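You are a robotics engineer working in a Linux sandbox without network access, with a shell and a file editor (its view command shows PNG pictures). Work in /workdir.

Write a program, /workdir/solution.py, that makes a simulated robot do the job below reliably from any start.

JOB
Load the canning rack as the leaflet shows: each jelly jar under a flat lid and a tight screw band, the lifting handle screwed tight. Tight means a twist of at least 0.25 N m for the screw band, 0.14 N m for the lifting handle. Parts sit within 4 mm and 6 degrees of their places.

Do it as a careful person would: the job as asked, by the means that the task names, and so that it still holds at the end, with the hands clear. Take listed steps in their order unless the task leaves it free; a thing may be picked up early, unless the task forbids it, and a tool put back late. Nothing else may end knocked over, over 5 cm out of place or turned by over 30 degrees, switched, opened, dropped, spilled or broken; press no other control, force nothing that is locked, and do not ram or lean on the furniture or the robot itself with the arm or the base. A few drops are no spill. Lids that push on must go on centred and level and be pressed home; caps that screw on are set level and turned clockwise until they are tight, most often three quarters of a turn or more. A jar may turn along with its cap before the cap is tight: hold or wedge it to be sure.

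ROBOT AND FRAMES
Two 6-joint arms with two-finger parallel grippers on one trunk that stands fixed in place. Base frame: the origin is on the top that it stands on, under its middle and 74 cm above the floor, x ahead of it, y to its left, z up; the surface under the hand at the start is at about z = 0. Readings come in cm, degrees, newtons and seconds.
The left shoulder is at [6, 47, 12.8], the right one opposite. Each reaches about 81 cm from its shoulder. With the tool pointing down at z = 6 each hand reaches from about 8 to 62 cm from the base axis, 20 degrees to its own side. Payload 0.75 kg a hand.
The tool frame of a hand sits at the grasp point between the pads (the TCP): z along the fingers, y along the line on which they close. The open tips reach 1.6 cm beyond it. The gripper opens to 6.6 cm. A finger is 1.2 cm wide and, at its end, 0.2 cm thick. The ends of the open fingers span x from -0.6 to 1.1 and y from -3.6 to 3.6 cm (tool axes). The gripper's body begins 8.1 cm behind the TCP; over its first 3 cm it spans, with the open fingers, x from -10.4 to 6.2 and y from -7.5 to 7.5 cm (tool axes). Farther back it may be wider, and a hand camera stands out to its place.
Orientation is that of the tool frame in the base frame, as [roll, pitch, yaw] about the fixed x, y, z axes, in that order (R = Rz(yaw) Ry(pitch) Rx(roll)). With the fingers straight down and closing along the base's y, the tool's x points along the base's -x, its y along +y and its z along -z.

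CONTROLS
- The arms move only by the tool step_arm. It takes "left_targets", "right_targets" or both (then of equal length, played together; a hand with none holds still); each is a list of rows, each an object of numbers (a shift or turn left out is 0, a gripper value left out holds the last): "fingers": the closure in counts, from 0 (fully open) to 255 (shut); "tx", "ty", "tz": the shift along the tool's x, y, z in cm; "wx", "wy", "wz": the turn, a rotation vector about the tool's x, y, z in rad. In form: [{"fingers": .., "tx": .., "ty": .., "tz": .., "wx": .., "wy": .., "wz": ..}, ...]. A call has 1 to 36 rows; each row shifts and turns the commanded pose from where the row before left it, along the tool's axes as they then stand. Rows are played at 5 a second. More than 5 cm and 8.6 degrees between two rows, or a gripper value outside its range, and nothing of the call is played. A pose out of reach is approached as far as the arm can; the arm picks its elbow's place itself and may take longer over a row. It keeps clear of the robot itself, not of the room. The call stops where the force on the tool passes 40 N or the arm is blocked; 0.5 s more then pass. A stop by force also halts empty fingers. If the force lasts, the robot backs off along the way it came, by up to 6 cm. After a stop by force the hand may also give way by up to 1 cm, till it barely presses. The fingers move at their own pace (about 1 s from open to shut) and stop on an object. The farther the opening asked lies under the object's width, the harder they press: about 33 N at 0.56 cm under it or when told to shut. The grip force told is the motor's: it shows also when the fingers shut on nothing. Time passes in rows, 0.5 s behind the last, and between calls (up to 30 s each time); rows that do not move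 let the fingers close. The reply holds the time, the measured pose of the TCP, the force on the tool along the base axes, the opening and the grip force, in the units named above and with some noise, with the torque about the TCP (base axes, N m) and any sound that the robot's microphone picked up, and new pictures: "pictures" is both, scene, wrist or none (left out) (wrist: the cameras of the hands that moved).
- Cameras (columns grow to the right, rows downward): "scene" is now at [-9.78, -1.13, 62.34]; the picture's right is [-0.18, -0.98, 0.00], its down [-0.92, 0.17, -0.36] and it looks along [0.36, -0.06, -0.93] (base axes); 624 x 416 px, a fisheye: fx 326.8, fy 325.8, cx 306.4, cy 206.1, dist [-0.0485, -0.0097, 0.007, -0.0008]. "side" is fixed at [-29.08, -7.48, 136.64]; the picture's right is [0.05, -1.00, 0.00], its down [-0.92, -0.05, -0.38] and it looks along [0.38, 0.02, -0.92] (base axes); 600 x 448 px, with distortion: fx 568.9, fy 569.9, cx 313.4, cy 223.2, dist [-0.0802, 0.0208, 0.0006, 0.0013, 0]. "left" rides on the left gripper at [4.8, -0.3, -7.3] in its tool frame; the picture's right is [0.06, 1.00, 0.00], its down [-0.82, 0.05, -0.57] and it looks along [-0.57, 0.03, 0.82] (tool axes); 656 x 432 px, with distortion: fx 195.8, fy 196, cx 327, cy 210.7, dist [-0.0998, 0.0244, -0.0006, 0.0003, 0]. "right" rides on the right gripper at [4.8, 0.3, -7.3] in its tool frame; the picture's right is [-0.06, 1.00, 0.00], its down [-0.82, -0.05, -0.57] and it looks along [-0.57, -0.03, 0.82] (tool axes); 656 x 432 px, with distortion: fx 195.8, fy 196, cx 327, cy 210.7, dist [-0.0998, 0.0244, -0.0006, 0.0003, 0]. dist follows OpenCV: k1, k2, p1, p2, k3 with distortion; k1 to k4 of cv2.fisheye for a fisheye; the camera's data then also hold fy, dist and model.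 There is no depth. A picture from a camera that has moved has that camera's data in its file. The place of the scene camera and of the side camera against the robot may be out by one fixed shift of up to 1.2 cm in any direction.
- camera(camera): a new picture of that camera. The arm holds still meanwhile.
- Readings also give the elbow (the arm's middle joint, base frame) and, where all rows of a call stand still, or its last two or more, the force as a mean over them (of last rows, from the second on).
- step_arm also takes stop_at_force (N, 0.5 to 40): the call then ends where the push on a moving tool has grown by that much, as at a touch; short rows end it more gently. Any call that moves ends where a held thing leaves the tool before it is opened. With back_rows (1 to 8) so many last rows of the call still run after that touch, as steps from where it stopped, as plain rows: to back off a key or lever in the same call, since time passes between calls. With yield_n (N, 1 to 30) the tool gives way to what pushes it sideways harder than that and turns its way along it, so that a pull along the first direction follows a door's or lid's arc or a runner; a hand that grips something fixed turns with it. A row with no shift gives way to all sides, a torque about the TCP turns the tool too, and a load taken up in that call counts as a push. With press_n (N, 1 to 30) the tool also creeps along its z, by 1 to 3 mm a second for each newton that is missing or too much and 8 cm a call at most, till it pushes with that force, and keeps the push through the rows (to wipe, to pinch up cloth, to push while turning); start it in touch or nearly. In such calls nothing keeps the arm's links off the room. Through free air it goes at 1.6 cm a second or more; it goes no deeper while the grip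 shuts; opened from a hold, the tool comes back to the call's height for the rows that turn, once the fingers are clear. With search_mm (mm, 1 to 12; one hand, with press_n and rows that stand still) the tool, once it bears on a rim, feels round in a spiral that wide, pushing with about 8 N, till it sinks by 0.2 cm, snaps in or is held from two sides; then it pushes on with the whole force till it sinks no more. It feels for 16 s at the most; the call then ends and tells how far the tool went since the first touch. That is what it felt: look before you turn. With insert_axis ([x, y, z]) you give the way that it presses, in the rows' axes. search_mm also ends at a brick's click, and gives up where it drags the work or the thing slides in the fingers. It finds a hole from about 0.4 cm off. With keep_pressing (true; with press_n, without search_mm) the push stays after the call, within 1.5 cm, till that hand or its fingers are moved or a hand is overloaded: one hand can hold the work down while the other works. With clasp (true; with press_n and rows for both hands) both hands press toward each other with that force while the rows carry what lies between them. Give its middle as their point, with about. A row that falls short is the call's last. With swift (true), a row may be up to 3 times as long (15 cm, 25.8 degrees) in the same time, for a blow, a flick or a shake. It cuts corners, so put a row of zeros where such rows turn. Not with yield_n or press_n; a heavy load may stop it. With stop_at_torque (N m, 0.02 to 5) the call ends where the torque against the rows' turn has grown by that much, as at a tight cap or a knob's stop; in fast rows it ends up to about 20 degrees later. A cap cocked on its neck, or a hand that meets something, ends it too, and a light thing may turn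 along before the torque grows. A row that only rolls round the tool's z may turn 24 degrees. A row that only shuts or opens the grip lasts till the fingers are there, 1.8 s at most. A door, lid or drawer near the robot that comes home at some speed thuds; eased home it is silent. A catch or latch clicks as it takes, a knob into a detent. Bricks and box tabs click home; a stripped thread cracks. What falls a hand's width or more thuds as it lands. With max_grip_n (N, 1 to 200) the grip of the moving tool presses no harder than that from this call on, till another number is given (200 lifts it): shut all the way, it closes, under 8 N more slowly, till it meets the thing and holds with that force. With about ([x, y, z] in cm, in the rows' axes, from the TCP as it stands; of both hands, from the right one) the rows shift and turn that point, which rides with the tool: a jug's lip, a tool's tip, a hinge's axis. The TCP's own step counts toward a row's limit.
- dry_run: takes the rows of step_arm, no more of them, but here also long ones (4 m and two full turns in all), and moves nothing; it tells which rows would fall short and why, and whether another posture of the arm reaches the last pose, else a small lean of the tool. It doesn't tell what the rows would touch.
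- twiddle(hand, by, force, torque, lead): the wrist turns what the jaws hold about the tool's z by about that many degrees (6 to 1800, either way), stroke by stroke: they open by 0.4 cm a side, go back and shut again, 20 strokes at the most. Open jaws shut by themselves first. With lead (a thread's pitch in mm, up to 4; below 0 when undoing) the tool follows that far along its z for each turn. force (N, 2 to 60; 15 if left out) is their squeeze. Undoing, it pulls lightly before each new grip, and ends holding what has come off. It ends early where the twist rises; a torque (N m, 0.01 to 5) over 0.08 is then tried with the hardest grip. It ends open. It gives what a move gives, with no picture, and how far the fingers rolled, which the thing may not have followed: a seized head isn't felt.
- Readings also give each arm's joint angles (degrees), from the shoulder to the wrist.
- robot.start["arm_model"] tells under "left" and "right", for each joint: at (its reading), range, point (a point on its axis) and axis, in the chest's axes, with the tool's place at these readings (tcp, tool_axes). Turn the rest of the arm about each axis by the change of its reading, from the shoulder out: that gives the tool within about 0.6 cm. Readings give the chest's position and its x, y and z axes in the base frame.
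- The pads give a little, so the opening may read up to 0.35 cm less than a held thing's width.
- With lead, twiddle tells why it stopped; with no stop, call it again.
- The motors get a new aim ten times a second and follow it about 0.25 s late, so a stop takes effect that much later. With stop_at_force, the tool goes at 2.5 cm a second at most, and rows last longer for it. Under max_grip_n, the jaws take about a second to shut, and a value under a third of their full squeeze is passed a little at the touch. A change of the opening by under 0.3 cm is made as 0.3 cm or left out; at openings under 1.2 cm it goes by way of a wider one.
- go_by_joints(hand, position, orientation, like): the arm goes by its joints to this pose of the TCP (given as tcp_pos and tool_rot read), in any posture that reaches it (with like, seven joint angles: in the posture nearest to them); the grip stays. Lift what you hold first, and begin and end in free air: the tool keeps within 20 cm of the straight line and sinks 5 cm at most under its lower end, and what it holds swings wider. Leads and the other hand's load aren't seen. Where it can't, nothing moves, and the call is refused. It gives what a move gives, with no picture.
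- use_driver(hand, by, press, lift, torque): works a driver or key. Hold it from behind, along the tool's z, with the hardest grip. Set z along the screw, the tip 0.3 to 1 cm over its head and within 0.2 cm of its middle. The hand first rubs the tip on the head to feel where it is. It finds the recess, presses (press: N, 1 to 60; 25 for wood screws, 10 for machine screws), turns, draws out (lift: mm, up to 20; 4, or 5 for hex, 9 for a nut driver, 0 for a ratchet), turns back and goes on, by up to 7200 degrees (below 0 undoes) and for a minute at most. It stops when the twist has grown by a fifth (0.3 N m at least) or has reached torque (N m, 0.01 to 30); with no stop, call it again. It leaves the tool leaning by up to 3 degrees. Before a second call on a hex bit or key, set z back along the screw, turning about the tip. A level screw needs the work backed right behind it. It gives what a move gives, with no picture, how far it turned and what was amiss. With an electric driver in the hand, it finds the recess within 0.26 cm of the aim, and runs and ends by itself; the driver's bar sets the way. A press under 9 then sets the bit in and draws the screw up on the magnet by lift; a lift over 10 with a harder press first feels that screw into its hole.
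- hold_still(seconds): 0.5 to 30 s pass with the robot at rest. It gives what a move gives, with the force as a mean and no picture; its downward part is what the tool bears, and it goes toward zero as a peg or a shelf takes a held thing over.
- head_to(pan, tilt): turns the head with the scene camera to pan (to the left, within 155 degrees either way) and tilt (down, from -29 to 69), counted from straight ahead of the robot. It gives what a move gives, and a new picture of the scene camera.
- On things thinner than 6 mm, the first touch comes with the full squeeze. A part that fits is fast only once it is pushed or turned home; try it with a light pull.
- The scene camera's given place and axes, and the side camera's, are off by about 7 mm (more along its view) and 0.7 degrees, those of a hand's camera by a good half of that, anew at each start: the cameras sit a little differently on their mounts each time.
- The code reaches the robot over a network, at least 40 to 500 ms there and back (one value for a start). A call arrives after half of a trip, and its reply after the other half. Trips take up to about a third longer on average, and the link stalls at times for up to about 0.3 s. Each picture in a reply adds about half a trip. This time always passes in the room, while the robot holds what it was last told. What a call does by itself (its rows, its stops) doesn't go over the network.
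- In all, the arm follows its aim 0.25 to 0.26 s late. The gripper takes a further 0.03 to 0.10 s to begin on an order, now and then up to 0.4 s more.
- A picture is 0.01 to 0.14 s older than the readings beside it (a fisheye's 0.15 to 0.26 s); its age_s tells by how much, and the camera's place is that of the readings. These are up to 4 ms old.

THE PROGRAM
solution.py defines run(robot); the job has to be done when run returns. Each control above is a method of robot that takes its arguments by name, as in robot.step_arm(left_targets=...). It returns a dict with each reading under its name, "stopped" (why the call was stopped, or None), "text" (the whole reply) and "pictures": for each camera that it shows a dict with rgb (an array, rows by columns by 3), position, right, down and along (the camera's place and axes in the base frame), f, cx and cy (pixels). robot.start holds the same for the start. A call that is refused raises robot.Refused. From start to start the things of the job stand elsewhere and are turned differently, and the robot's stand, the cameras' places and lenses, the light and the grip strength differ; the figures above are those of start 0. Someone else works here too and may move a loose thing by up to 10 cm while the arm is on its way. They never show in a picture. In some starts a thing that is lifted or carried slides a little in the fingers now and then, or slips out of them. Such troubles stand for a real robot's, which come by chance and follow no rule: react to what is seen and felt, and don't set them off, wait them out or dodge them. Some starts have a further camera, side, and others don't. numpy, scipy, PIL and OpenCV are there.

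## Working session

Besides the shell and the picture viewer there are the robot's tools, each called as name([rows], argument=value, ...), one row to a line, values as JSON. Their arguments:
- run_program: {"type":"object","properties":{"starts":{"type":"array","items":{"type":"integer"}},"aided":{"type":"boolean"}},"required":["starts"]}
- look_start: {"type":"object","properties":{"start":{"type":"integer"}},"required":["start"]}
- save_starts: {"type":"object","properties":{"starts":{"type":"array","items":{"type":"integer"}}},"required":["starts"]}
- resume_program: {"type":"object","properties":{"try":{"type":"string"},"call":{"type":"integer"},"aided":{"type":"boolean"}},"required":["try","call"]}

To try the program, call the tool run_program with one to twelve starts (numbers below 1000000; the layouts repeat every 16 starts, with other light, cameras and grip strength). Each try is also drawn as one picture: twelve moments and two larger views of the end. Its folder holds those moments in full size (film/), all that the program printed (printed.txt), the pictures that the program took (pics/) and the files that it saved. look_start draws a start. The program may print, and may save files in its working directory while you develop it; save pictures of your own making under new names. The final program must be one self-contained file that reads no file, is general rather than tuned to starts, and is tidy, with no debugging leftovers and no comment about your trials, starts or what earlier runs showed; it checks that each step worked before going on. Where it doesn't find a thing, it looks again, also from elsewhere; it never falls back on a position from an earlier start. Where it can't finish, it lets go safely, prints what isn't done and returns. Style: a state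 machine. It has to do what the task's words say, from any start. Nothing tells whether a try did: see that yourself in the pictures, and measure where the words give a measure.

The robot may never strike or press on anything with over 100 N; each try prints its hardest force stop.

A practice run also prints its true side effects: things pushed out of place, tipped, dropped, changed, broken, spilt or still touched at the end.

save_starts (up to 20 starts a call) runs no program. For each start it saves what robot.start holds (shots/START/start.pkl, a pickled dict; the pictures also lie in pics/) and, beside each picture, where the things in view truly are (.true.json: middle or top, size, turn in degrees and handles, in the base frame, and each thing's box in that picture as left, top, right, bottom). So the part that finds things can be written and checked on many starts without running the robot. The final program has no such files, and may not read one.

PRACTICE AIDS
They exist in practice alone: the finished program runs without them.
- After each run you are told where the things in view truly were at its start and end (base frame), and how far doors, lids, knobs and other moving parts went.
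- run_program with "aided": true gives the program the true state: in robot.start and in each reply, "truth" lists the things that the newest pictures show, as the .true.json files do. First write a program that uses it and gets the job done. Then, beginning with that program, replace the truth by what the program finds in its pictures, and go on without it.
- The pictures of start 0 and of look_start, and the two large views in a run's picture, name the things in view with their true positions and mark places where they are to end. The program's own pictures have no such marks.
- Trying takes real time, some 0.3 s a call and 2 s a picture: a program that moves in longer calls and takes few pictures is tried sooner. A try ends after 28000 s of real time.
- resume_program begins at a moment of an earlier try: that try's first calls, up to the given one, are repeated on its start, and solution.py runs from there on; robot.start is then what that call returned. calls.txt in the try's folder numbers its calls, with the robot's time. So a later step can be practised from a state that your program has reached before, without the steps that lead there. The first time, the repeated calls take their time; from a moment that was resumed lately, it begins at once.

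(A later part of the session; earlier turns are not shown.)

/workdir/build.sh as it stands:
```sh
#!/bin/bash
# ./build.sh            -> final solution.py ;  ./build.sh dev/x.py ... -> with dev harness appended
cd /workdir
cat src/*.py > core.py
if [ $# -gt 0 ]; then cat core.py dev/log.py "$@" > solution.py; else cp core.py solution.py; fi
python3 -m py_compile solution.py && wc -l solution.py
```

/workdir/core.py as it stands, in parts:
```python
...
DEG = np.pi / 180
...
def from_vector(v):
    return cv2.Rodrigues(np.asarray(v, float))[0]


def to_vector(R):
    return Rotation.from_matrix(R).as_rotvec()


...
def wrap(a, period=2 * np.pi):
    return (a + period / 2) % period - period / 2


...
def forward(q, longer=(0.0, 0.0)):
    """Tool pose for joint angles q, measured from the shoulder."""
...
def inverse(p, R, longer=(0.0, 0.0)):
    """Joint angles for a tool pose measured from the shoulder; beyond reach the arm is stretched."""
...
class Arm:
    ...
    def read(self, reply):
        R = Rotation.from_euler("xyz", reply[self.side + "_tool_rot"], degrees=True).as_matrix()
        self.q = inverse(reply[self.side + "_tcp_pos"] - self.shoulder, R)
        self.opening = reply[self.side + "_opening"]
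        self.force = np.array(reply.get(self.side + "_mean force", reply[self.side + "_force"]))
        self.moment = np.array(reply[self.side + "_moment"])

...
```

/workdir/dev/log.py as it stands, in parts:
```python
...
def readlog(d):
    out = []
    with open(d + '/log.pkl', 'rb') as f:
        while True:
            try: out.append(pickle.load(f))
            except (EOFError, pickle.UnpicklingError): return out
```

```bash
cd /workdir; sed -n 150,330p runs/016_start0/printed.txt | cut -c1-200
```

```text
    341 truth screw band [40.0, -19.7, 0.7] yaw 70.0 tilt 0 expected [ 40.   -19.7    0.72]
    344 settle right [ 40.09 -19.66   4.04] from [-0.05 -0.09  0.  ] to [ 0.01  0.01 -0.16] tilt 0.1 calls 3
    348 creep True [ 40.09 -19.66   1.98] miss [0.03 0.02 0.05] F [2.1 1.9 5.4]
    349 grip right 5.55 33.5 moved [ 0.03 -0.08 -0.08] M [ 0.11  0.31 -0.04]
350 t=514 put_in_rack right band 3
    353 rack True [28.84 -0.01] 0.6
    353 held off [-0.13  0.03  0.01] tilt 1 vs 0.6
    353 truth flat lid [33.5, -4.5, 7.3] yaw 98.0 tilt 0 expected [33.51 -4.48  7.31]
    355 held off [-0.03 -0.03  0.01] tilt 1 vs 0.5
    357 settle right [33.4  -4.59  9.87] from [-0.05 -0.06 -0.05] to [ 0.02  0.04 -0.22] tilt 0.4 calls 1
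    360 creep True [33.4  -4.59  8.82] miss [0.12 0.12 0.01] F [0.  1.9 7.7]
360 t=530 screw_band right band 3
    361 twist q6 -123 [33.52 -4.49  8.75] F [0.2 2.  9.1] M [-0.28 -0.07  0.09]
    362 twist q6 -78 [33.51 -4.48  8.68] F [-5.7 -8.3  5. ] M [-0.14  0.13  0.04]
    363 twist q6 -34 [33.51 -4.44  8.61] F [ 2.6  3.  12. ] M [-0.35  0.23  0.09]
    364 twist q6 11 [33.55 -4.47  8.56] F [1.2 1.7 9. ] M [-0.26  0.19  0.07]
    365 twist q6 55 [33.58 -4.51  8.51] F [1.6 2.5 9.2] M [-0.57  0.28  0.04]
    366 twist q6 100 [33.56 -4.51  8.44] F [-2.  -4.8  6. ] M [-0.5   0.25  0.03]
    367 twist q6 145 [33.53 -4.47  8.4 ] F [-5.1 -9.3  3.6] M [-0.07  0.15  0.08]
    368 twist q6 169 [33.57 -4.47  8.35] F [ 4.5  6.8 13.8] M [-0.45  0.38  0.07]
    375 rack True [28.85 -0.  ] 0.7
    375 truth screw band [33.6, -4.5, 7.2] yaw -69.0 tilt 0 expected [33.52 -4.48  7.6 ]
375 t=558 screw_band right band 3
    377 rack True [28.87 -0.  ] 0.8
    377 truth screw band [33.6, -4.5, 7.2] yaw -69.0 tilt 0 expected [33.63 -4.49  7.18]
    379 settle right [33.53 -4.57 10.03] from [-0.09 -0.14  0.  ] to [ 0.03 -0.03  0.01] tilt 0.4 calls 1
    382 creep True [33.53 -4.57  8.43] miss [ 0.09  0.1  -0.1 ] F [1.7 3.2 4.9]
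    383 grip right 5.55 32.7 moved [ 0.    0.01 -0.07] M [-0.1  -0.11  0.  ]
    384 twist q6 -123 [33.61 -4.45  8.27] F [-4.9 -8.4  2.1] M [ 0.05 -0.04  0.06]
    385 twist q6 -78 [33.61 -4.49  8.21] F [ -8.7 -10.8   1.2] M [ 0.1  -0.11  0.06]
    386 twist q6 -34 [33.69 -4.31  8.2 ] F [ -7.4 -11.9   1.1] M [-0.09  0.08  0.09]
    387 twist q6 11 [33.61 -4.41  8.19] F [ -7.6 -11.7  -1.4] M [ 0.35 -0.18  0.03]
    388 twist q6 55 [33.71 -4.44  8.2 ] F [-6.3 -9.2 -0.2] M [-0.08 -0.12  0.09]
    389 twist q6 100 [33.69 -4.3   8.1 ] F [3.  3.7 9.3] M [-0.38  0.32  0.09]
    390 twist q6 144 [33.67 -4.5   8.04] F [ 5.2 10.2 10.1] M [-0.03 -0.28  0.12]
    391 twist q6 169 [33.65 -4.51  8.04] F [ 6.5 11.2  9. ] M [-0.09  0.03  0.12]
    397 rack True [28.95  0.13] 1.3
    397 truth screw band [33.6, -4.5, 7.0] yaw -46.0 tilt 0 expected [33.72 -4.32  7.18]
397 t=594 fetch right band 2
    399 truth screw band [16.0, -16.5, 0.7] yaw -64.0 tilt 0 expected [ 16.   -16.5    0.72]
    401 truth screw band [16.0, -16.5, 0.7] yaw -64.0 tilt 0 expected [ 16.   -16.5    0.72]
    404 settle right [ 16.03 -16.4    4.1 ] from [0.14 0.15 0.  ] to [-0.03 -0.04 -0.01] tilt 0.5 calls 3
    408 creep True [ 16.03 -16.4    1.98] miss [ 0.01 -0.   -0.07] F [1.5 3.1 5.8]
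    409 grip right 5.55 32.8 moved [ 0.    0.04 -0.03] M [-0.51 -0.04  0.  ]
410 t=613 put_in_rack right band 2
    413 rack True [28.93  0.16] 1.4
    413 held off [ 0.03 -0.   -0.06] tilt 0 vs 0.2
    413 truth flat lid [24.5, -4.5, 7.3] yaw 123.0 tilt 0 expected [24.45 -4.51  7.31]
    415 held off [ 0.03  0.03 -0.04] tilt 1 vs 0.7
    420 settle right [24.41 -4.61  9.8 ] from [0.2  0.13 0.11] to [ 0.02 -0.   -0.17] tilt 0.5 calls 4
    423 creep True [24.41 -4.61  8.75] miss [ 0.13 -0.08  0.15] F [ 1.2  5.3 10.5]
423 t=631 screw_band right band 2
    424 twist q6 -122 [24.48 -4.72  8.82] F [-5.3 -9.9  0.8] M [ 0.39 -0.24  0.12]
    425 twist q6 -78 [24.55 -4.59  8.8 ] F [-3.  -6.4  5.4] M [-0.16  0.1   0.05]
    426 twist q6 -33 [24.51 -4.67  8.76] F [-3.  -5.1  3.2] M [0.2  0.09 0.04]
    427 twist q6 12 [24.56 -4.57  8.69] F [-0.2  1.6  8.4] M [-0.19  0.4   0.05]
    428 twist q6 57 [24.63 -4.5   8.65] F [0.2 1.5 9.2] M [-0.33  0.27  0.07]
    429 twist q6 101 [24.6  -4.7   8.65] F [-3.6 -7.8  3. ] M [ 0.42 -0.07  0.02]
    430 twist q6 146 [24.58 -4.67  8.62] F [0.4 2.5 8.6] M [-0.32  0.03  0.06]
    431 twist q6 169 [24.52 -4.55  8.61] F [0.6 0.7 9.4] M [-0.42  0.02  0.11]
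    438 rack True [28.94  0.14] 1.4
    438 truth screw band [24.5, -4.5, 7.5] yaw 117.0 tilt 0 expected [24.51 -4.51  7.6 ]
438 t=658 fetch right band 1
    440 truth screw band [0.4, -23.9, 0.7] yaw -41.0 tilt 0 expected [  0.4  -23.9    0.72]
    442 truth screw band [0.4, -23.9, 0.7] yaw -41.0 tilt 0 expected [  0.4  -23.9    0.72]
    444 settle right [  0.38 -23.8    3.83] from [0.07 0.24 0.  ] to [ 0.03  0.04 -0.06] tilt 0.2 calls 2
    447 creep True [  0.38 -23.8    1.98] miss [ 0.04 -0.04 -0.11] F [-0.3  2.   6.7]
    448 grip right 5.51 32.2 moved [ 0.   -0.01 -0.02] M [ 0.03 -0.14 -0.05]
449 t=675 put_in_rack right band 1
    452 rack True [28.92  0.09] 1.3
    452 held off [ 0.11  0.01 -0.08] tilt 0 vs 0.1
    452 truth flat lid [24.3, 4.6, 7.3] yaw 78.0 tilt 0 expected [24.25  4.59  7.31]
    454 held off [ 0.1   0.03 -0.04] tilt 1 vs 0.8
    462 settle right [24.28  4.56  9.77] from [ 0.16 -0.02  0.02] to [-0.02  0.02 -0.15] tilt 0.4 calls 7
    465 creep True [24.28  4.56  8.72] miss [ 0.    0.03 -0.02] F [ 4.  11.   2.1]
465 t=697 screw_band right band 1
    466 twist q6 -123 [24.25  4.63  8.72] F [-3.9 -8.3  1.5] M [-0.15 -0.12  0.09]
    467 twist q6 -79 [24.28  4.66  8.7 ] F [ -5.4 -15.9  -0.9] M [ 0.06 -0.16  0.07]
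    468 twist q6 -34 [24.33  4.63  8.69] F [1.  3.3 6.1] M [-0.27  0.17  0.06]
    469 twist q6 11 [24.36  4.63  8.69] F [1.6 4.2 5.5] M [-0.29 -0.04  0.04]
    470 twist q6 55 [24.36  4.61  8.69] F [ -4.7 -16.   -0.4] M [ 0.08 -0.18  0.03]
    471 twist q6 100 [24.34  4.59  8.7 ] F [-3.7 -9.6  1.9] M [-0.03 -0.1   0.07]
    472 twist q6 144 [24.31  4.62  8.61] F [ 5.3 15.9 15.9] M [-0.49  0.15  0.06]
    473 twist q6 169 [24.28  4.45  8.6 ] F [2.7 8.2 9. ] M [-0.04 -0.13  0.04]
    480 rack True [28.92  0.11] 1.4
    480 truth screw band [24.3, 4.6, 7.5] yaw 113.0 tilt 0 expected [24.29  4.61  7.6 ]
480 t=724 fetch right band 0
    482 truth screw band [20.3, -47.8, 0.7] yaw 54.0 tilt 0 expected [ 20.3  -47.8    0.72]
    484 truth screw band [20.3, -47.8, 0.7] yaw 54.0 tilt 0 expected [ 20.3  -47.8    0.72]
    488 settle right [ 20.4  -47.81   4.07] from [0.17 0.28 0.  ] to [ 0.   -0.06  0.07] tilt 0.5 calls 4
    492 creep True [ 20.4  -47.81   1.98] miss [ 0.19 -0.01  0.04] F [ 0.4 -1.2  7.1]
    493 grip right 5.55 33.3 moved [-0.01  0.01 -0.02] M [0.06 0.4  0.04]
494 t=746 relay right band 0
    497 held off [-0.32  0.02 -0.16] tilt 2 vs 2.0
    506 settle right [12.98 -9.04  2.82] from [-0.01  0.07 -0.36] to [ 0.02 -0.04 -0.33] tilt 0.4 calls 8
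    508 creep True [12.98 -9.04  2.02] miss [ 0.01 -0.01 -0.11] F [1.1 3.6 8.5]
513 t=774 fetch left band 0
    515 truth screw band [12.9, -9.0, 0.7] yaw 121.0 tilt 0 expected [12.9  -9.    0.72]
    517 truth screw band [12.9, -9.0, 0.7] yaw 121.0 tilt 0 expected [12.9  -9.    0.72]
    525 settle left [12.86 -9.09  4.37] from [-0.25 -0.24  0.  ] to [-0.02  0.25 -0.75] tilt 0.6 calls 8
    528 creep True [12.86 -9.09  1.98] miss [ 0.04 -0.16  0.5 ] F [ 1.4 -6.5  5.7]
    529 grip left 5.51 32.6 moved [ 0.01  0.   -0.03] M [ 0.43  0.08 -0.01]
530 t=798 put_in_rack left band 0
    533 rack True [28.97  0.13] 1.3
    533 held off [-0.03  0.01 -0.05] tilt 1 vs 1.5
    533 truth flat lid [33.4, 4.8, 7.3] yaw -51.0 tilt 0 expected [33.37  4.8   7.31]
    535 held off [-0.06 -0.08 -0.04] tilt 1 vs 0.5
    538 settle left [33.55  4.97 10.37] from [ 0.03 -0.07  0.2 ] to [-0.   -0.05 -0.09] tilt 0.3 calls 2
    541 creep True [33.55  4.97  9.32] miss [-0.02 -0.02 -0.04] F [ 4.1 -5.4  6.9]
541 t=817 screw_band left band 0
    542 twist q6 -63 [33.47  4.93  9.26] F [-0.8  1.3  6. ] M [ 0.09 -0.13  0.02]
    543 twist q6 -18 [33.55  4.85  9.27] F [-4.5  5.5  2.9] M [-0.16  0.05  0.07]
    544 twist q6 26 [33.4   4.83  9.26] F [-2.9  2.3  2.7] M [-0.17 -0.06  0.06]
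    545 twist q6 71 [33.38  4.86  9.26] F [-5.8  6.5  0.5] M [-0.38 -0.4   0.  ]
    546 twist q6 116 [33.39  4.89  9.26] F [-5.9  6.2  1.9] M [-0.25  0.    0.08]
    547 twist q6 161 [33.44  4.85  9.24] F [-5.5  5.3  2.7] M [-0.32  0.03  0.07]
    553 rack True [28.98  0.15] 1.3
    553 truth screw band [33.6, 4.8, 7.5] yaw 13.0 tilt 0 expected [33.41  4.83  7.6 ]
553 t=841 tighten_band left band 0
    555 rack True [28.97  0.14] 1.3
    555 truth screw band [33.6, 4.8, 7.5] yaw 13.0 tilt 0 expected [33.59  4.79  7.53]
    562 settle left [32.98  8.31  5.71] from [-0.3  -0.16  0.31] to [ 0.04 -0.11 -0.07] tilt 0.4 calls 3
    567 creep True [33.43  5.74  4.81] miss [-0.07 -0.12  0.22] F [-6.5  9.2  4.5]
    568 grip left 5.51 32.9 moved [-0.   -0.1  -0.06] M [0.36 0.04 0.2 ]
    576 settle right [34.34  2.77 10.86] from [0.05 0.14 0.08] to [-0.07  0.02 -0.11] tilt 0.4 calls 5
    581 creep True [33.74  4.41  8.36] miss [0.12 0.08 0.13] F [ -7.9 -11.8   1. ]
    582 grip right 5.48 32.9 moved [-0.22  0.2   0.02] M [ 0.19 -0.29 -0.23]
    583 two hands [-0.21  0.15  0.28] [0.3, 0.01, 0.0] F [11.79 17.86 -0.26]
    584 two hands [-0.2   0.17  0.29] [0.3, -0.02, 0.02] F [11.5  20.08 -1.3 ]
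    585 two hands [0.01 0.26 0.26] [0.11, -0.02, 0.05] F [12.28 16.93 -1.1 ]
    586 two hands [-0.24  0.3   0.21] [0.27, 0.01, 0.01] F [11.5  17.18 -0.17]
    587 two hands [-0.24  0.31  0.22] [0.3, -0.02, 0.03] F [11.45 16.08 -0.71]
    588 two hands [-0.26  0.35  0.27] [0.28, 0.0, 0.04] F [11.75 16.41 -0.37]
    589 two hands [-0.27  0.14  0.25] [0.29, 0.06, 0.06] F [10.35 17.58 -1.47]
    590 two hands [-0.18  0.33  0.24] [0.25, 0.0, 0.03] F [11.8  16.55 -0.82]
    591 two hands [-0.27  0.21  0.25] [0.28, 0.07, -0.03] F [10.96 15.93 -0.52]
    592 two hands [-0.24  0.32  0.2 ] [0.29, -0.01, 0.04] F [12.18 16.68 -1.05]
    598 settle right [33.75  4.38  8.41] from [ 0.06 -0.05 -0.05] to [-0.05  0.04 -0.04] tilt 0.7 calls 3
    599 creep True [33.74  4.41  8.36] miss [ 0.07 -0.15 -0.21] F [ 8.5 10.8 -3. ]
    600 grip right 5.55 32.4 moved [-0.03  0.01  0.02] M [-0.15  0.19  0.25]
    601 two hands [-0.29  0.43  0.27] [0.0, -0.08, 0.0] F [12.27 13.03  0.16]
    602 two hands [-0.38  0.26  0.31] [0.07, -0.08, -0.02] F [12.58 13.83 -0.05]
    603 two hands [-0.02  0.21  0.21] [0.0, -0.09, 0.01] F [10.49 11.05  0.14]
    604 two hands [-0.23  0.28  0.24] [0.0, -0.02, -0.06] F [11.3  12.75  0.23]
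    605 two hands [-0.22  0.34  0.22] [0.0, 0.0, -0.06] F [11.74 12.33 -0.03]
    606 two hands [-0.2   0.51  0.21] [0.04, -0.11, 0.05] F [11.94 13.29 -0.37]
    607 two hands [-0.23  0.35  0.2 ] [0.02, -0.06, -0.02] F [11.78 13.42 -0.15]
    608 two hands [-0.25  0.33  0.23] [-0.02, -0.05, -0.07] F [11.73 13.01 -0.05]
    609 two hands [-0.23  0.32  0.22] [-0.02, 0.0, -0.05] F [11.6  12.74  0.04]
    610 two hands [-0.19  0.32  0.19] [-0.06, -0.04, -0.05] F [11.35 12.97 -0.03]
    613 settle right [33.75  4.39  8.39] from [-0.05  0.03  0.03] to [-0.05  0.03  0.03] tilt 0.3 calls 0
    614 creep True [33.74  4.41  8.36] miss [ 0.14 -0.03 -0.05] F [-10.6 -12.8  -0.9]
    615 grip right 5.55 33.1 moved [-0.1   0.01  0.03] M [ 0.19 -0.24 -0.24]
    616 two hands [-0.31  0.2   0.34] [0.02, -0.07, -0.02] F [12.15 15.3  -0.1 ]
    617 two hands [-0.06  0.34  0.27] [-0.13, -0.03, -0.06] F [12.56 14.12  0.  ]
    618 two hands [-0.11  0.31  0.26] [0.01, -0.02, -0.04] F [12.92 16.42 -0.97]
    619 two hands [-0.11  0.32  0.22] [-0.08, -0.05, -0.07] F [11.6  13.42 -0.85]
    620 two hands [-0.13  0.28  0.23] [0.03, -0.03, -0.07] F [12.05 15.37 -0.6 ]
    621 two hands [-0.37  0.23  0.25] [0.06, -0.02, 0.03] F [12.72 16.44 -1.51]
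    622 two hands [-0.36  0.25  0.29] [0.12, -0.08, 0.02] F [11.98 16.41 -0.66]
    623 two hands [-0.11  0.35  0.23] [-0.1, -0.06, -0.08] F [11.04 12.65 -0.46]
    624 two hands [-0.07  0.32  0.22] [0.01, -0.09, 0.01] F [12.41 15.5  -1.46]
    625 two hands [-0.06  0.35  0.22] [0.02, -0.07, -0.03] F [11.76 15.66 -1.68]
    628 settle right [33.74  4.42  8.35] from [ 0.05 -0.03 -0.03] to [ 0.05 -0.03 -0.03] tilt 0.3 calls 0
    629 creep True [33.74  4.41  8.36] miss [ 0.09 -0.02  0.15] F [ 1.2  2.9 -6.5]
    630 grip right 5.55 32.3 moved [-0.04  0.01  0.04] M [ 0.15 -0.28 -0.26]
    631 two hands [-0.17  0.42  0.24] [-0.11, -0.06, 0.0] F [11.79 12.61  1.06]
    632 two hands [-0.38  0.37  0.29] [0.08, -0.09, 0.02] F [12.32 14.21  0.79]
    633 two hands [-0.14  0.33  0.27] [-0.02, -0.01, -0.06] F [11.62 12.08  0.83]
    634 two hands [-0.17  0.35  0.23] [-0.01, -0.03, -0.05] F [10.81 12.29  0.91]
    635 two hands [-0.19  0.32  0.25] [0.04, -0.07, -0.03] F [11.44 14.14  0.74]
    636 two hands [-0.19  0.35  0.24] [0.04, -0.03, -0.01] F [11.81 14.24 -0.08]
    637 two hands [-0.2   0.37  0.23] [0.0, -0.01, -0.09] F [11.33 14.28  0.19]
    638 two hands [-0.2   0.38  0.24] [0.07, -0.08, -0.07] F [11.48 13.92  0.28]
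    639 two hands [-0.22  0.4   0.21] [0.01, -0.07, -0.06] F [10.91 13.75  0.46]
    640 two hands [-0.17  0.4   0.2 ] [0.05, -0.08, -0.04] F [11.24 14.08 -0.28]
    647 settle right [33.75  4.4   8.38] from [ 0.07 -0.06 -0.05] to [-0.05  0.05 -0.19] tilt 0.7 calls 4
    648 creep True [33.74  4.41  8.36] miss [ 0.02 -0.11 -0.17] F [-1.2  0.1 -7.3]
    649 grip right 5.48 33.2 moved [0.04 0.01 0.04] M [-0.19  0.4   0.27]
    650 two hands [-0.29  0.48  0.25] [0.04, -0.06, -0.02] F [12.13 14.66 -0.06]
    651 two hands [-0.28  0.4   0.29] [0.01, -0.08, 0.0] F [12.58 15.27  0.19]
```

```bash
cd /workdir; grep -n "t=" runs/016_start0/printed.txt | sed -n 30,80p; sed -n 1225,1400p runs/016_start0/printed.txt | cut -c1-220
```

```text
201:423 t=631 screw_band right band 2
212:438 t=658 fetch right band 1
218:449 t=675 put_in_rack right band 1
225:465 t=697 screw_band right band 1
236:480 t=724 fetch right band 0
242:494 t=746 relay right band 0
246:513 t=774 fetch left band 0
252:530 t=798 put_in_rack left band 0
259:541 t=817 screw_band left band 0
268:553 t=841 tighten_band left band 0
603:1056 t=1475 recover left band 0
604:1056 t=1475 survey left band 0
605:1057 t=1476 tighten_band left band 0
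616:1106 t=1561 tighten_band left band 1
945:1563 t=2148 tighten_band left band 2
1269:2037 t=2754 tighten_band right band 3
1286:2086 t=2843 stand_handle right band None
1294:2123 t=2905 fetch left handle 4
1300:2137 t=2921 put_in_rack left handle 4
1306:2150 t=2940 screw_handle left handle 4
1325:2169 t=2964 recover left handle 4
1326:2169 t=2964 survey left handle 4
1327:2172 t=2973 screw_handle left handle 4
1351:2205 t=3019 give_up right handle 4
    1972 creep True [24.64 -4.59  8.36] miss [-0.08  0.07 -0.08] F [  7.1 -15.1  -1.9]
    1973 grip left 5.55 33.1 moved [ 0.08  0.07 -0.01] M [ 0.1   0.15 -0.03]
    1974 two hands [-0.16 -0.37  0.1 ] [0.01, 0.06, 0.02] F [-7.44 16.01  0.16]
    1975 two hands [-0.06 -0.44  0.12] [0.0, 0.07, 0.01] F [-7.2  14.46  0.82]
    1976 two hands [-0.17 -0.43  0.11] [0.01, 0.1, 0.02] F [-7.49 15.64  0.54]
    1977 two hands [-0.19 -0.29  0.12] [0.11, 0.0, -0.03] F [-6.88 13.14 -0.23]
    1978 two hands [-0.2  -0.46  0.12] [0.12, 0.07, 0.04] F [-8.05 16.25  0.49]
    1979 two hands [ 0.02 -0.39  0.1 ] [0.03, 0.1, -0.03] F [-7.15 15.57  1.76]
    1980 two hands [-0.2  -0.47  0.15] [0.11, 0.1, 0.03] F [-8.31 16.82  0.94]
    1981 two hands [ 0.04 -0.41  0.12] [0.11, 0.1, 0.0] F [-6.87 14.59  2.53]
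    1982 two hands [-0.17 -0.48  0.15] [0.17, 0.07, 0.03] F [-9.25 19.97  1.32]
    1983 two hands [-0.3  -0.43  0.16] [0.04, 0.04, 0.02] F [-8.18 15.26  0.75]
    1992 settle left [24.64 -4.6   8.35] from [-0.1  -0.09  0.05] to [0.04 0.03 0.09] tilt 0.5 calls 6
    1993 creep True [24.64 -4.59  8.36] miss [ 0.14  0.04 -0.12] F [-6.  13.7 -0.8]
    1994 grip left 5.59 32.5 moved [-0.   -0.05  0.01] M [-0.17  0.12 -0.03]
    1995 two hands [-0.33 -0.24  0.12] [-0.27, -0.09, -0.09] F [ -1.3   -1.85 -11.06]
    1996 two hands [-0.17 -0.09 -0.01] [0.1, 0.08, 0.04] F [-6.62 11.95 -0.42]
    1997 two hands [-0.25 -0.17  0.09] [0.01, 0.04, -0.06] F [-7.07 13.73 -0.22]
    1998 two hands [-0.16 -0.2   0.11] [0.0, -0.01, -0.02] F [-7.81 14.34  0.09]
    1999 two hands [-0.25 -0.21  0.11] [0.06, -0.02, -0.02] F [-8.3  16.57  0.6 ]
    2000 two hands [-0.02 -0.19  0.1 ] [-0.03, 0.0, -0.01] F [-5.91 10.05 -1.69]
    2001 two hands [-0.31 -0.32  0.18] [0.03, 0.01, -0.01] F [-8.09 11.7  -3.83]
    2002 two hands [-0.19 -0.24  0.15] [0.01, -0.02, -0.02] F [-8.23 13.96  0.28]
    2003 two hands [-0.18 -0.24  0.08] [0.02, -0.02, -0.03] F [-8.86 14.93  0.38]
    2004 two hands [-0.2  -0.2   0.17] [0.01, -0.02, -0.04] F [-8.26 12.59  0.12]
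    2007 settle left [24.64 -4.59  8.36] from [-0.02 -0.02  0.01] to [-0.02 -0.02  0.01] tilt 0.3 calls 0
    2008 creep True [24.64 -4.59  8.36] miss [ 0.04  0.02 -0.03] F [  7.  -15.5  -2.1]
    2009 grip left 5.51 33.4 moved [ 0.02  0.02 -0.  ] M [ 0.01  0.08 -0.01]
    2010 two hands [-0.14 -0.33  0.09] [-0.01, 0.03, 0.04] F [-7.66 14.9  -0.12]
    2011 two hands [ 0.23 -0.07 -0.03] [-0.03, 0.04, 0.03] F [-7.07 14.13  0.53]
    2012 two hands [-0.32 -0.32  0.13] [0.05, -0.04, -0.06] F [-0.51 -2.38  3.02]
    2013 two hands [-0.13 -0.4   0.08] [-0.05, 0.02, 0.03] F [-7.48 13.89  0.22]
    2014 two hands [-0.12 -0.4   0.16] [0.0, 0.05, -0.01] F [-8.48 16.4   0.4 ]
    2015 two hands [-0.21 -0.45  0.14] [-0.02, 0.04, 0.03] F [-7.89 14.75 -0.07]
    2016 two hands [-0.22 -0.23  0.15] [0.1, 0.0, -0.01] F [-8.01 14.12 -0.05]
    2017 two hands [-0.17 -0.42  0.13] [-0.01, 0.01, 0.01] F [-8.29 14.27  0.09]
    2018 two hands [-0.13 -0.05  0.15] [0.07, -0.01, -0.04] F [-7.81 14.89  0.81]
    2019 two hands [-0.14 -0.32  0.32] [0.04, -0.01, -0.14] F [-9.1  15.14  0.9 ]
    2022 settle left [24.65 -4.64  8.3 ] from [-0.03 -0.05  0.03] to [-0.03 -0.05  0.03] tilt 0.1 calls 0
    2023 creep True [24.64 -4.59  8.36] miss [-0.06 -0.03 -0.08] F [  6.5 -15.8  -1.8]
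    2024 grip left 5.55 32.8 moved [ 0.11  0.06 -0.01] M [0.03 0.06 0.04]
    2025 two hands [-0.23 -0.35  0.43] [0.07, 0.08, -0.26] F [-7.73 14.26  0.49]
    2026 two hands [-0.22 -0.33  0.52] [0.06, 0.02, -0.41] F [-6.61 11.87  0.12]
    2027 two hands [-0.26 -0.39  0.77] [0.05, 0.12, -0.55] F [-7.79 14.05  0.03]
2037 t=2754 tighten_band right band 3
    2039 rack True [29.34 -0.15] -0.4
    2039 truth screw band [33.9, -5.0, 7.0] yaw -47.0 tilt 0 expected [33.85 -4.92  6.97]
    2051 settle right [33.3  -8.39  5.95] from [0.37 0.17 0.54] to [0.24 0.21 0.3 ] tilt 1.1 calls 8
    2056 creep True [33.74 -5.89  4.88] miss [ 0.1   0.03 -0.02] F [-6.8 -8.4  4.3]
    2057 grip right 5.48 33.1 moved [ 0.04  0.13 -0.  ] M [-0.51  0.01 -0.14]
    2061 settle left [34.05 -2.72 11.04] from [ 0.07 -0.41  0.28] to [ 0.01 -0.11 -0.21] tilt 0.5 calls 1
    2067 creep True [33.93 -4.59  8.36] miss [ 0.1  -0.1   0.03] F [-9.7 13.5  0.3]
    2068 grip left 5.55 32.8 moved [ 0.01 -0.08  0.03] M [ 0.45  0.35 -0.22]
    2069 two hands [-0.26 -0.18  0.48] [0.12, -0.11, -0.23] F [-9.34 10.77 -0.15]
    2070 two hands [-0.16 -0.38  0.54] [-0.03, -0.02, -0.32] F [-9.76 11.31  0.03]
    2071 two hands [-0.22 -0.22  0.58] [0.04, -0.04, -0.37] F [-9.6  11.16 -0.2 ]
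    2072 two hands [-0.19 -0.27  0.55] [0.02, -0.03, -0.41] F [-10.38  12.45  -0.11]
    2073 two hands [-0.09 -0.18  0.43] [0.19, -0.03, -0.26] F [-8.88 10.89 -0.08]
    2074 two hands [-0.16 -0.23  0.65] [0.02, -0.08, -0.44] F [-10.67  12.65  -0.15]
    2075 two hands [-0.31 -0.11  0.8 ] [-0.11, -0.12, -0.44] F [-11.19  12.79   0.32]
    2076 two hands [-0.17 -0.05  0.92] [-0.04, -0.17, -0.59] F [-11.44  11.72  -0.2 ]
2086 t=2843 stand_handle right band None
    2088 truth lifting handle [12.0, 5.2, 1.5] yaw -96.0 tilt 90 expected [12.   5.2  1.5]
    2090 truth lifting handle [12.0, 5.2, 1.5] yaw -96.0 tilt 90 expected [12.   5.2  1.5]
    2092 settle left [12.14  2.19  5.9 ] from [-0.16  1.    0.37] to [ 0.05 -0.03 -0.01] tilt 0.5 calls 2
    2099 creep True [11.95  3.53  2.16] miss [ 0.1  -0.44  0.24] F [  1.  -15.1  -0.2]
    2100 grip left 0.89 32.7 moved [-0.04  0.05 -0.08] M [ 0.19  0.1  -0.01]
    2109 settle left [27.82 33.8   8.72] from [ 0.45 -0.2  -0.48] to [0.   0.14 0.03] tilt 0.3 calls 5
    2118 creep True [27.82 33.8   6.32] miss [ 0.   -0.15  0.55] F [-1.9  1.4 25.1]
2123 t=2905 fetch left handle 4
    2125 truth lifting handle [28.2, 32.7, 5.7] yaw 93.0 tilt 0 expected [28.2  32.7   5.68]
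    2127 truth lifting handle [28.2, 32.7, 5.7] yaw 93.0 tilt 0 expected [28.2  32.7   5.68]
    2128 settle left [28.28 32.65 14.25] from [-0.25 -0.17  0.  ] to [-0.05 -0.04  0.16] tilt 0.3 calls 1
    2135 creep True [28.28 32.65 10.62] miss [ 0.09 -0.05  0.05] F [ 2.4 -1.1  6.3]
    2136 grip left 2.89 33.1 moved [-0.02  0.01 -0.04] M [0.22 0.18 0.03]
2137 t=2921 put_in_rack left handle 4
    2140 rack True [29.4  -0.17] -0.3
    2140 held off [0.12 0.01 0.02] tilt 1 vs 0.6
    2142 held off [ 0.06  0.   -0.04] tilt 1 vs 0.8
    2146 settle left [29.36  0.01 14.51] from [-0.05 -0.07 -0.1 ] to [-0.05  0.01 -0.24] tilt 0.2 calls 3
    2150 creep True [29.36  0.01 13.06] miss [-0.01  0.07 -0.04] F [  8.2 -17.8  -0.1]
2150 t=2940 screw_handle left handle 4
    2151 twist q6 -149 [29.38  0.15 13.01] F [ 3.  -6.8 -6.1] M [-0.3  -0.01  0.04]
    2152 twist q6 -129 [29.48  0.05 13.  ] F [-12.7  25.5  -5.1] M [-0.38 -0.47  0.04]
    2153 twist q6 -109 [29.48  0.06 13.  ] F [ 13.3 -25.1   3.2] M [0.3  0.13 0.06]
    2154 twist q6 -89 [29.46  0.06 12.98] F [-3.5 10.3  1.6] M [-0.58 -0.18  0.05]
    2155 twist q6 -70 [29.43  0.04 12.97] F [-1.8  4.3  4.7] M [-0.05 -0.21  0.04]
    2156 twist q6 -50 [29.41  0.02 12.97] F [-0.3  2.3  5.6] M [ 0.09 -0.21  0.07]
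    2157 twist q6 -30 [29.33 -0.07 12.95] F [ 1.3 -5.1  9.9] M [ 0.29 -0.18  0.09]
    2158 twist q6 -10 [29.22 -0.04 12.95] F [-4.7  8.4  1.7] M [-0.49  0.06  0.07]
    2159 twist q6 10 [29.13 -0.07 12.93] F [-8.2 12.5  0.2] M [-0.56 -0.14  0.06]
    2160 twist q6 29 [29.05 -0.07 12.93] F [ 0.7 -9.  15.6] M [-0.03  0.3   0.08]
    2161 twist q6 49 [28.97 -0.07 12.93] F [-5.3  5.3  7.9] M [-0.28 -0.37  0.07]
    2162 twist q6 69 [28.93 -0.05 12.92] F [-3.9  1.2 11.3] M [-0.29 -0.21  0.08]
    2163 twist q6 89 [28.92 -0.02 12.92] F [-2.6 -3.3 15.6] M [-0.01  0.01  0.11]
    2164 twist q6 109 [28.92  0.02 12.91] F [ 0.1 -9.  18.3] M [0.33 0.12 0.07]
    2165 twist q6 128 [28.95  0.09 12.9 ] F [-3.4  3.6 11.6] M [-0.34  0.07  0.09]
    2166 twist q6 148 [29.01  0.13 12.88] F [-0.3 -4.8 15.5] M [-0.02  0.13  0.08]
    2167 twist q6 168 [29.1   0.2  12.91] F [-4.5  6.9  9.3] M [ 0.13 -0.31  0.07]
screw_handle: the left arm refused a move: row 1 steps farther than a row can; nothing moved
2169 t=2964 recover left handle 4
2169 t=2964 survey left handle 4
2172 t=2973 screw_handle left handle 4
    2174 rack True [29.28 -0.03] -0.5
    2174 truth lifting handle [29.3, 0.0, 8.0] yaw -110.0 tilt 0 expected [29.28 -0.03  8.1 ]
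    2178 settle right [29.23 -0.08 16.78] from [-0.51 -0.23  0.  ] to [ 0.05 -0.    0.02] tilt 0.3 calls 3
    2185 creep True [29.23 -0.08 12.93] miss [-0.07  0.04 -0.64] F [ 8.  17.8  3.9]
    2186 grip right 2.89 33.1 moved [ 0.06 -0.08  0.01] M [ 0.31 -0.2   0.01]
    2187 twist q6 -148 [29.21 -0.1  12.28] F [ 0.6  0.1 -0.2] M [-0.05 -0.1   0.07]
    2188 twist q6 -128 [29.2  -0.09 12.27] F [ 1.   2.9 13.7] M [-0.55  0.06  0.05]
    2189 twist q6 -108 [29.2  -0.07 12.27] F [ 1.4  4.  13.9] M [-0.48  0.05  0.04]
    2190 twist q6 -88 [29.19 -0.06 12.26] F [2.1 5.9 9.9] M [0.11 0.05 0.07]
    2191 twist q6 -68 [29.2  -0.07 12.26] F [-1.2  1.1  8.4] M [0.14 0.1  0.04]
    2192 twist q6 -48 [29.22 -0.06 12.25] F [-5.9 -9.6  4. ] M [ 0.55 -0.17  0.06]
    2193 twist q6 -28 [29.23 -0.07 12.25] F [ 0.8  3.7 10.2] M [0.18 0.06 0.05]
    2194 twist q6 -9 [29.25 -0.06 12.23] F [0.5 0.8 7.5] M [ 0.33 -0.15  0.05]
    2195 twist q6 11 [29.27 -0.08 12.22] F [ 6.2 16.7 14.5] M [-0.2  -0.06  0.06]
    2196 twist q6 31 [29.28 -0.1  12.21] F [ 9.2 19.9 18. ] M [-0.47  0.    0.04]
    2197 twist q6 51 [29.28 -0.11 12.21] F [ 4.6  9.3 13.3] M [-0.16 -0.16  0.07]
    2198 twist q6 71 [29.28 -0.13 12.21] F [2.5 2.9 9.6] M [ 0.04 -0.24  0.03]
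    2199 twist q6 90 [29.27 -0.15 12.2 ] F [ 2.6  5.8 11.2] M [ 0.1  -0.22  0.04]
    2200 twist q6 110 [29.26 -0.15 12.2 ] F [-2.6 -6.7  4.9] M [ 0.45 -0.45  0.1 ]
    2201 twist q6 130 [29.25 -0.15 12.19] F [-3.5 -9.1 10.2] M [-0.18 -0.06  0.07]
    2202 twist q6 150 [29.24 -0.14 12.18] F [ 2.6  3.7 15.4] M [-0.43 -0.06  0.07]
    2203 twist q6 169 [29.23 -0.13 12.17] F [ 0.8  2.7 14. ] M [-0.49 -0.08  0.06]
screw_handle: the right arm refused a move: row 1 steps farther than a row can; nothing moved
2205 t=3019 give_up right handle 4
Not done.
END calls 2205 time 3018.7 troubles 3
```

```bash
cd /workdir
cat > dev/stiff.py <<'E'
import sys; sys.path.insert(0,'/workdir')
exec(open('/workdir/core.py').read()); exec(open('/workdir/dev/log.py').read())
L = readlog(sys.argv[1]); st = L[0][2]
def jac(q):
    p0,R0 = forward(q); J=[]
    for d in np.eye(6)*1e-5:
        p,R = forward(q+d); J.append(np.r_[(p-p0)/100, to_vector(R@R0.T)]/1e-5)
    return np.array(J).T
for side in ('left','right'):
    sh = np.array(st['chest position'])+st['arm_model'][side]['point'][1]
    def pose(o): return np.array(o[side+'_tcp_pos'])-sh, Rotation.from_euler('xyz',o[side+'_tool_rot'],degrees=True).as_matrix()
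    p,R = pose(st); D=[];T=[];Q=[];N=[]
    for name,k,o,n in L[1:]:
        if name!='step_arm' or side+'_targets' not in k: continue
        for r in k[side+'_targets']:
            p = p+R@[r.get(a,0) for a in ('tx','ty','tz')]; R = R@from_vector([r.get(a,0) for a in ('wx','wy','wz')])
        q = inverse(*pose(o)); a = inverse(p,R)
        w = np.r_[o[side+'_force'],o[side+'_moment']]
        D.append(wrap(a-q)/DEG); T.append(-jac(q).T@w); Q.append(q); N.append(n)
    D,T,Q,N = map(np.array,(D,T,Q,N))
    print(side,len(D))
    for j in range(6):
        A = np.c_[D[:,j],np.ones(len(D))]; c = np.linalg.lstsq(A,T[:,j],rcond=None)[0]
        print(j,'K Nm/deg %.3f off %.3f  res %.3f  spread %.3f'%(c[0],c[1],np.std(T[:,j]-A@c),np.std(T[:,j])), np.percentile(D[:,j],[5,25,50,75,95]))
E
./build.sh >/dev/null; python3 dev/stiff.py runs/016_start0
```

```text
left 841
0 K Nm/deg 1.113 off 0.379  res 0.743  spread 0.792 [-0.42 -0.13 -0.01  0.12  0.27]
1 K Nm/deg 0.807 off 0.019  res 1.858  spread 2.059 [-1.88 -1.38  0.35  0.62  1.01]
2 K Nm/deg 3.927 off 1.713  res 2.475  spread 3.511 [-1.48 -1.11 -0.66 -0.11  0.39]
3 K Nm/deg 0.140 off -0.152  res 0.319  spread 0.326 [-0.38  0.12  0.41  0.7   1.27]
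4 K Nm/deg -0.213 off -0.281  res 2.021  spread 2.025 [-0.57  0.19  0.52  0.83  1.33]
5 K Nm/deg 0.034 off 0.005  res 0.078  spread 0.081 [-1.48 -0.89 -0.53 -0.1   0.28]
right 1361
0 K Nm/deg 0.586 off 0.268  res 1.026  spread 1.057 [-0.39 -0.08  0.25  0.54  0.85]
1 K Nm/deg 0.655 off 0.400  res 1.622  spread 1.763 [-1.96 -1.63 -1.16  0.37  0.85]
2 K Nm/deg 1.746 off 2.796  res 2.946  spread 3.214 [-2.13 -1.42 -0.95 -0.46  0.24]
3 K Nm/deg 0.121 off -0.126  res 0.293  spread 0.298 [-0.12  0.42  0.7   0.96  1.28]
4 K Nm/deg -0.409 off 0.827  res 2.012  spread 2.025 [-0.58 -0.07  0.32  0.69  1.19]
5 K Nm/deg 0.010 off -0.008  res 0.064  spread 0.064 [-0.88 -0.07  0.4   0.75  1.31]
```

```bash
cd /workdir; cat >> dev/stiff.py <<'E'
    for lo,hi in ((0,360),(360,553),(553,2100)):
        m=(N[1:]>lo)&(N[1:]<hi); dD=np.diff(D,axis=0)[m]; dT=np.diff(T,axis=0)[m]
        K=np.linalg.lstsq(dD,dT,rcond=None)[0]; print(lo,hi,m.sum()); print(K.T, np.std(dT-dD@K,axis=0), np.std(dT,axis=0))
E
python3 dev/stiff.py runs/016_start0 | grep -v "K Nm"
```

```text
left 841
0 360 180
[[ 0.73  0.04 -0.1   0.61  0.13 -0.15]
 [ 0.97  1.04  4.08  0.26  2.6  -0.19]
 [ 1.32 -0.51  6.93 -0.04  4.89 -0.13]
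 [ 0.66  0.01 -0.08  0.41  0.08 -0.1 ]
 [ 0.35 -1.2   3.82 -0.19  3.26 -0.07]
 [ 0.06 -0.    0.    0.08  0.02  0.05]] [0.43 1.46 2.43 0.18 1.48 0.04] [0.46 2.43 3.7  0.21 2.31 0.05]
360 553 39
[[ 2.31  0.02 -0.42  0.87 -0.34 -0.32]
 [-3.06  1.14  6.6   0.07  4.97 -0.19]
 [-3.85 -0.59 10.02  0.06  9.2  -1.63]
 [ 1.2   0.07 -0.41  0.51 -0.43 -0.08]
 [-2.13 -1.1   5.74  0.17  6.05 -0.76]
 [-0.    0.02 -0.02  0.09  0.    0.1 ]] [0.32 1.89 2.71 0.13 1.7  0.03] [0.43 3.09 4.21 0.21 2.57 0.05]
553 2100 548
[[ 0.75  0.16 -0.87  0.23 -0.09 -0.02]
 [-2.24  1.63  2.86  0.11  0.64 -0.06]
 [-1.73 -0.69  5.68  0.04  2.05 -0.23]
 [ 0.08  0.02  0.44  0.13  0.29  0.03]
 [-0.81 -0.84  2.54  0.06  1.18 -0.08]
 [-0.02 -0.   -0.01  0.18 -0.02  0.16]] [0.65 0.98 1.52 0.25 0.7  0.07] [0.84 1.94 3.7  0.36 1.99 0.09]
right 1361
0 360 176
[[ 0.97 -0.   -0.07  0.42  0.05  0.27]
 [ 1.81  1.11  3.94 -0.34  1.45 -0.74]
 [ 1.55 -0.28  6.75 -1.41  2.75 -1.01]
 [ 0.32 -0.02  0.01  0.15  0.03 -0.02]
 [ 1.2  -0.99  3.36 -1.12  2.02 -0.62]
 [-0.04 -0.    0.    0.06  0.02  0.05]] [0.39 1.11 1.94 0.18 1.01 0.04] [0.42 2.01 3.07 0.19 1.68 0.04]
360 553 153
[[ 0.71 -0.07 -0.05  0.26 -0.   -0.02]
 [-1.79  0.78  4.4  -0.14  1.01  1.12]
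 [-1.9  -0.78  6.86 -0.96  2.08  1.68]
 [ 0.01 -0.07  0.01  0.39  0.01  0.33]
 [-0.79 -1.31  3.58 -1.29  1.86  0.66]
 [-0.04 -0.01  0.01  0.06  0.01  0.08]] [0.38 1.65 2.52 0.25 1.37 0.04] [0.4  2.37 3.4  0.27 1.94 0.05]
553 2100 997
[[ 2.17 -0.54  0.45  0.23  0.01 -0.16]
 [-0.51  1.34  2.37 -0.48  0.18 -0.01]
 [-0.17 -0.78  4.43 -1.02  1.03 -0.25]
 [ 0.19  0.01 -0.44  0.18 -0.13  0.13]
 [-0.29 -1.09  2.08 -0.38  0.74 -0.03]
 [-0.08  0.01  0.02  0.15  0.    0.15]] [0.77 1.1  1.96 0.27 0.98 0.06] [1.03 1.57 3.22 0.35 1.91 0.07]
```

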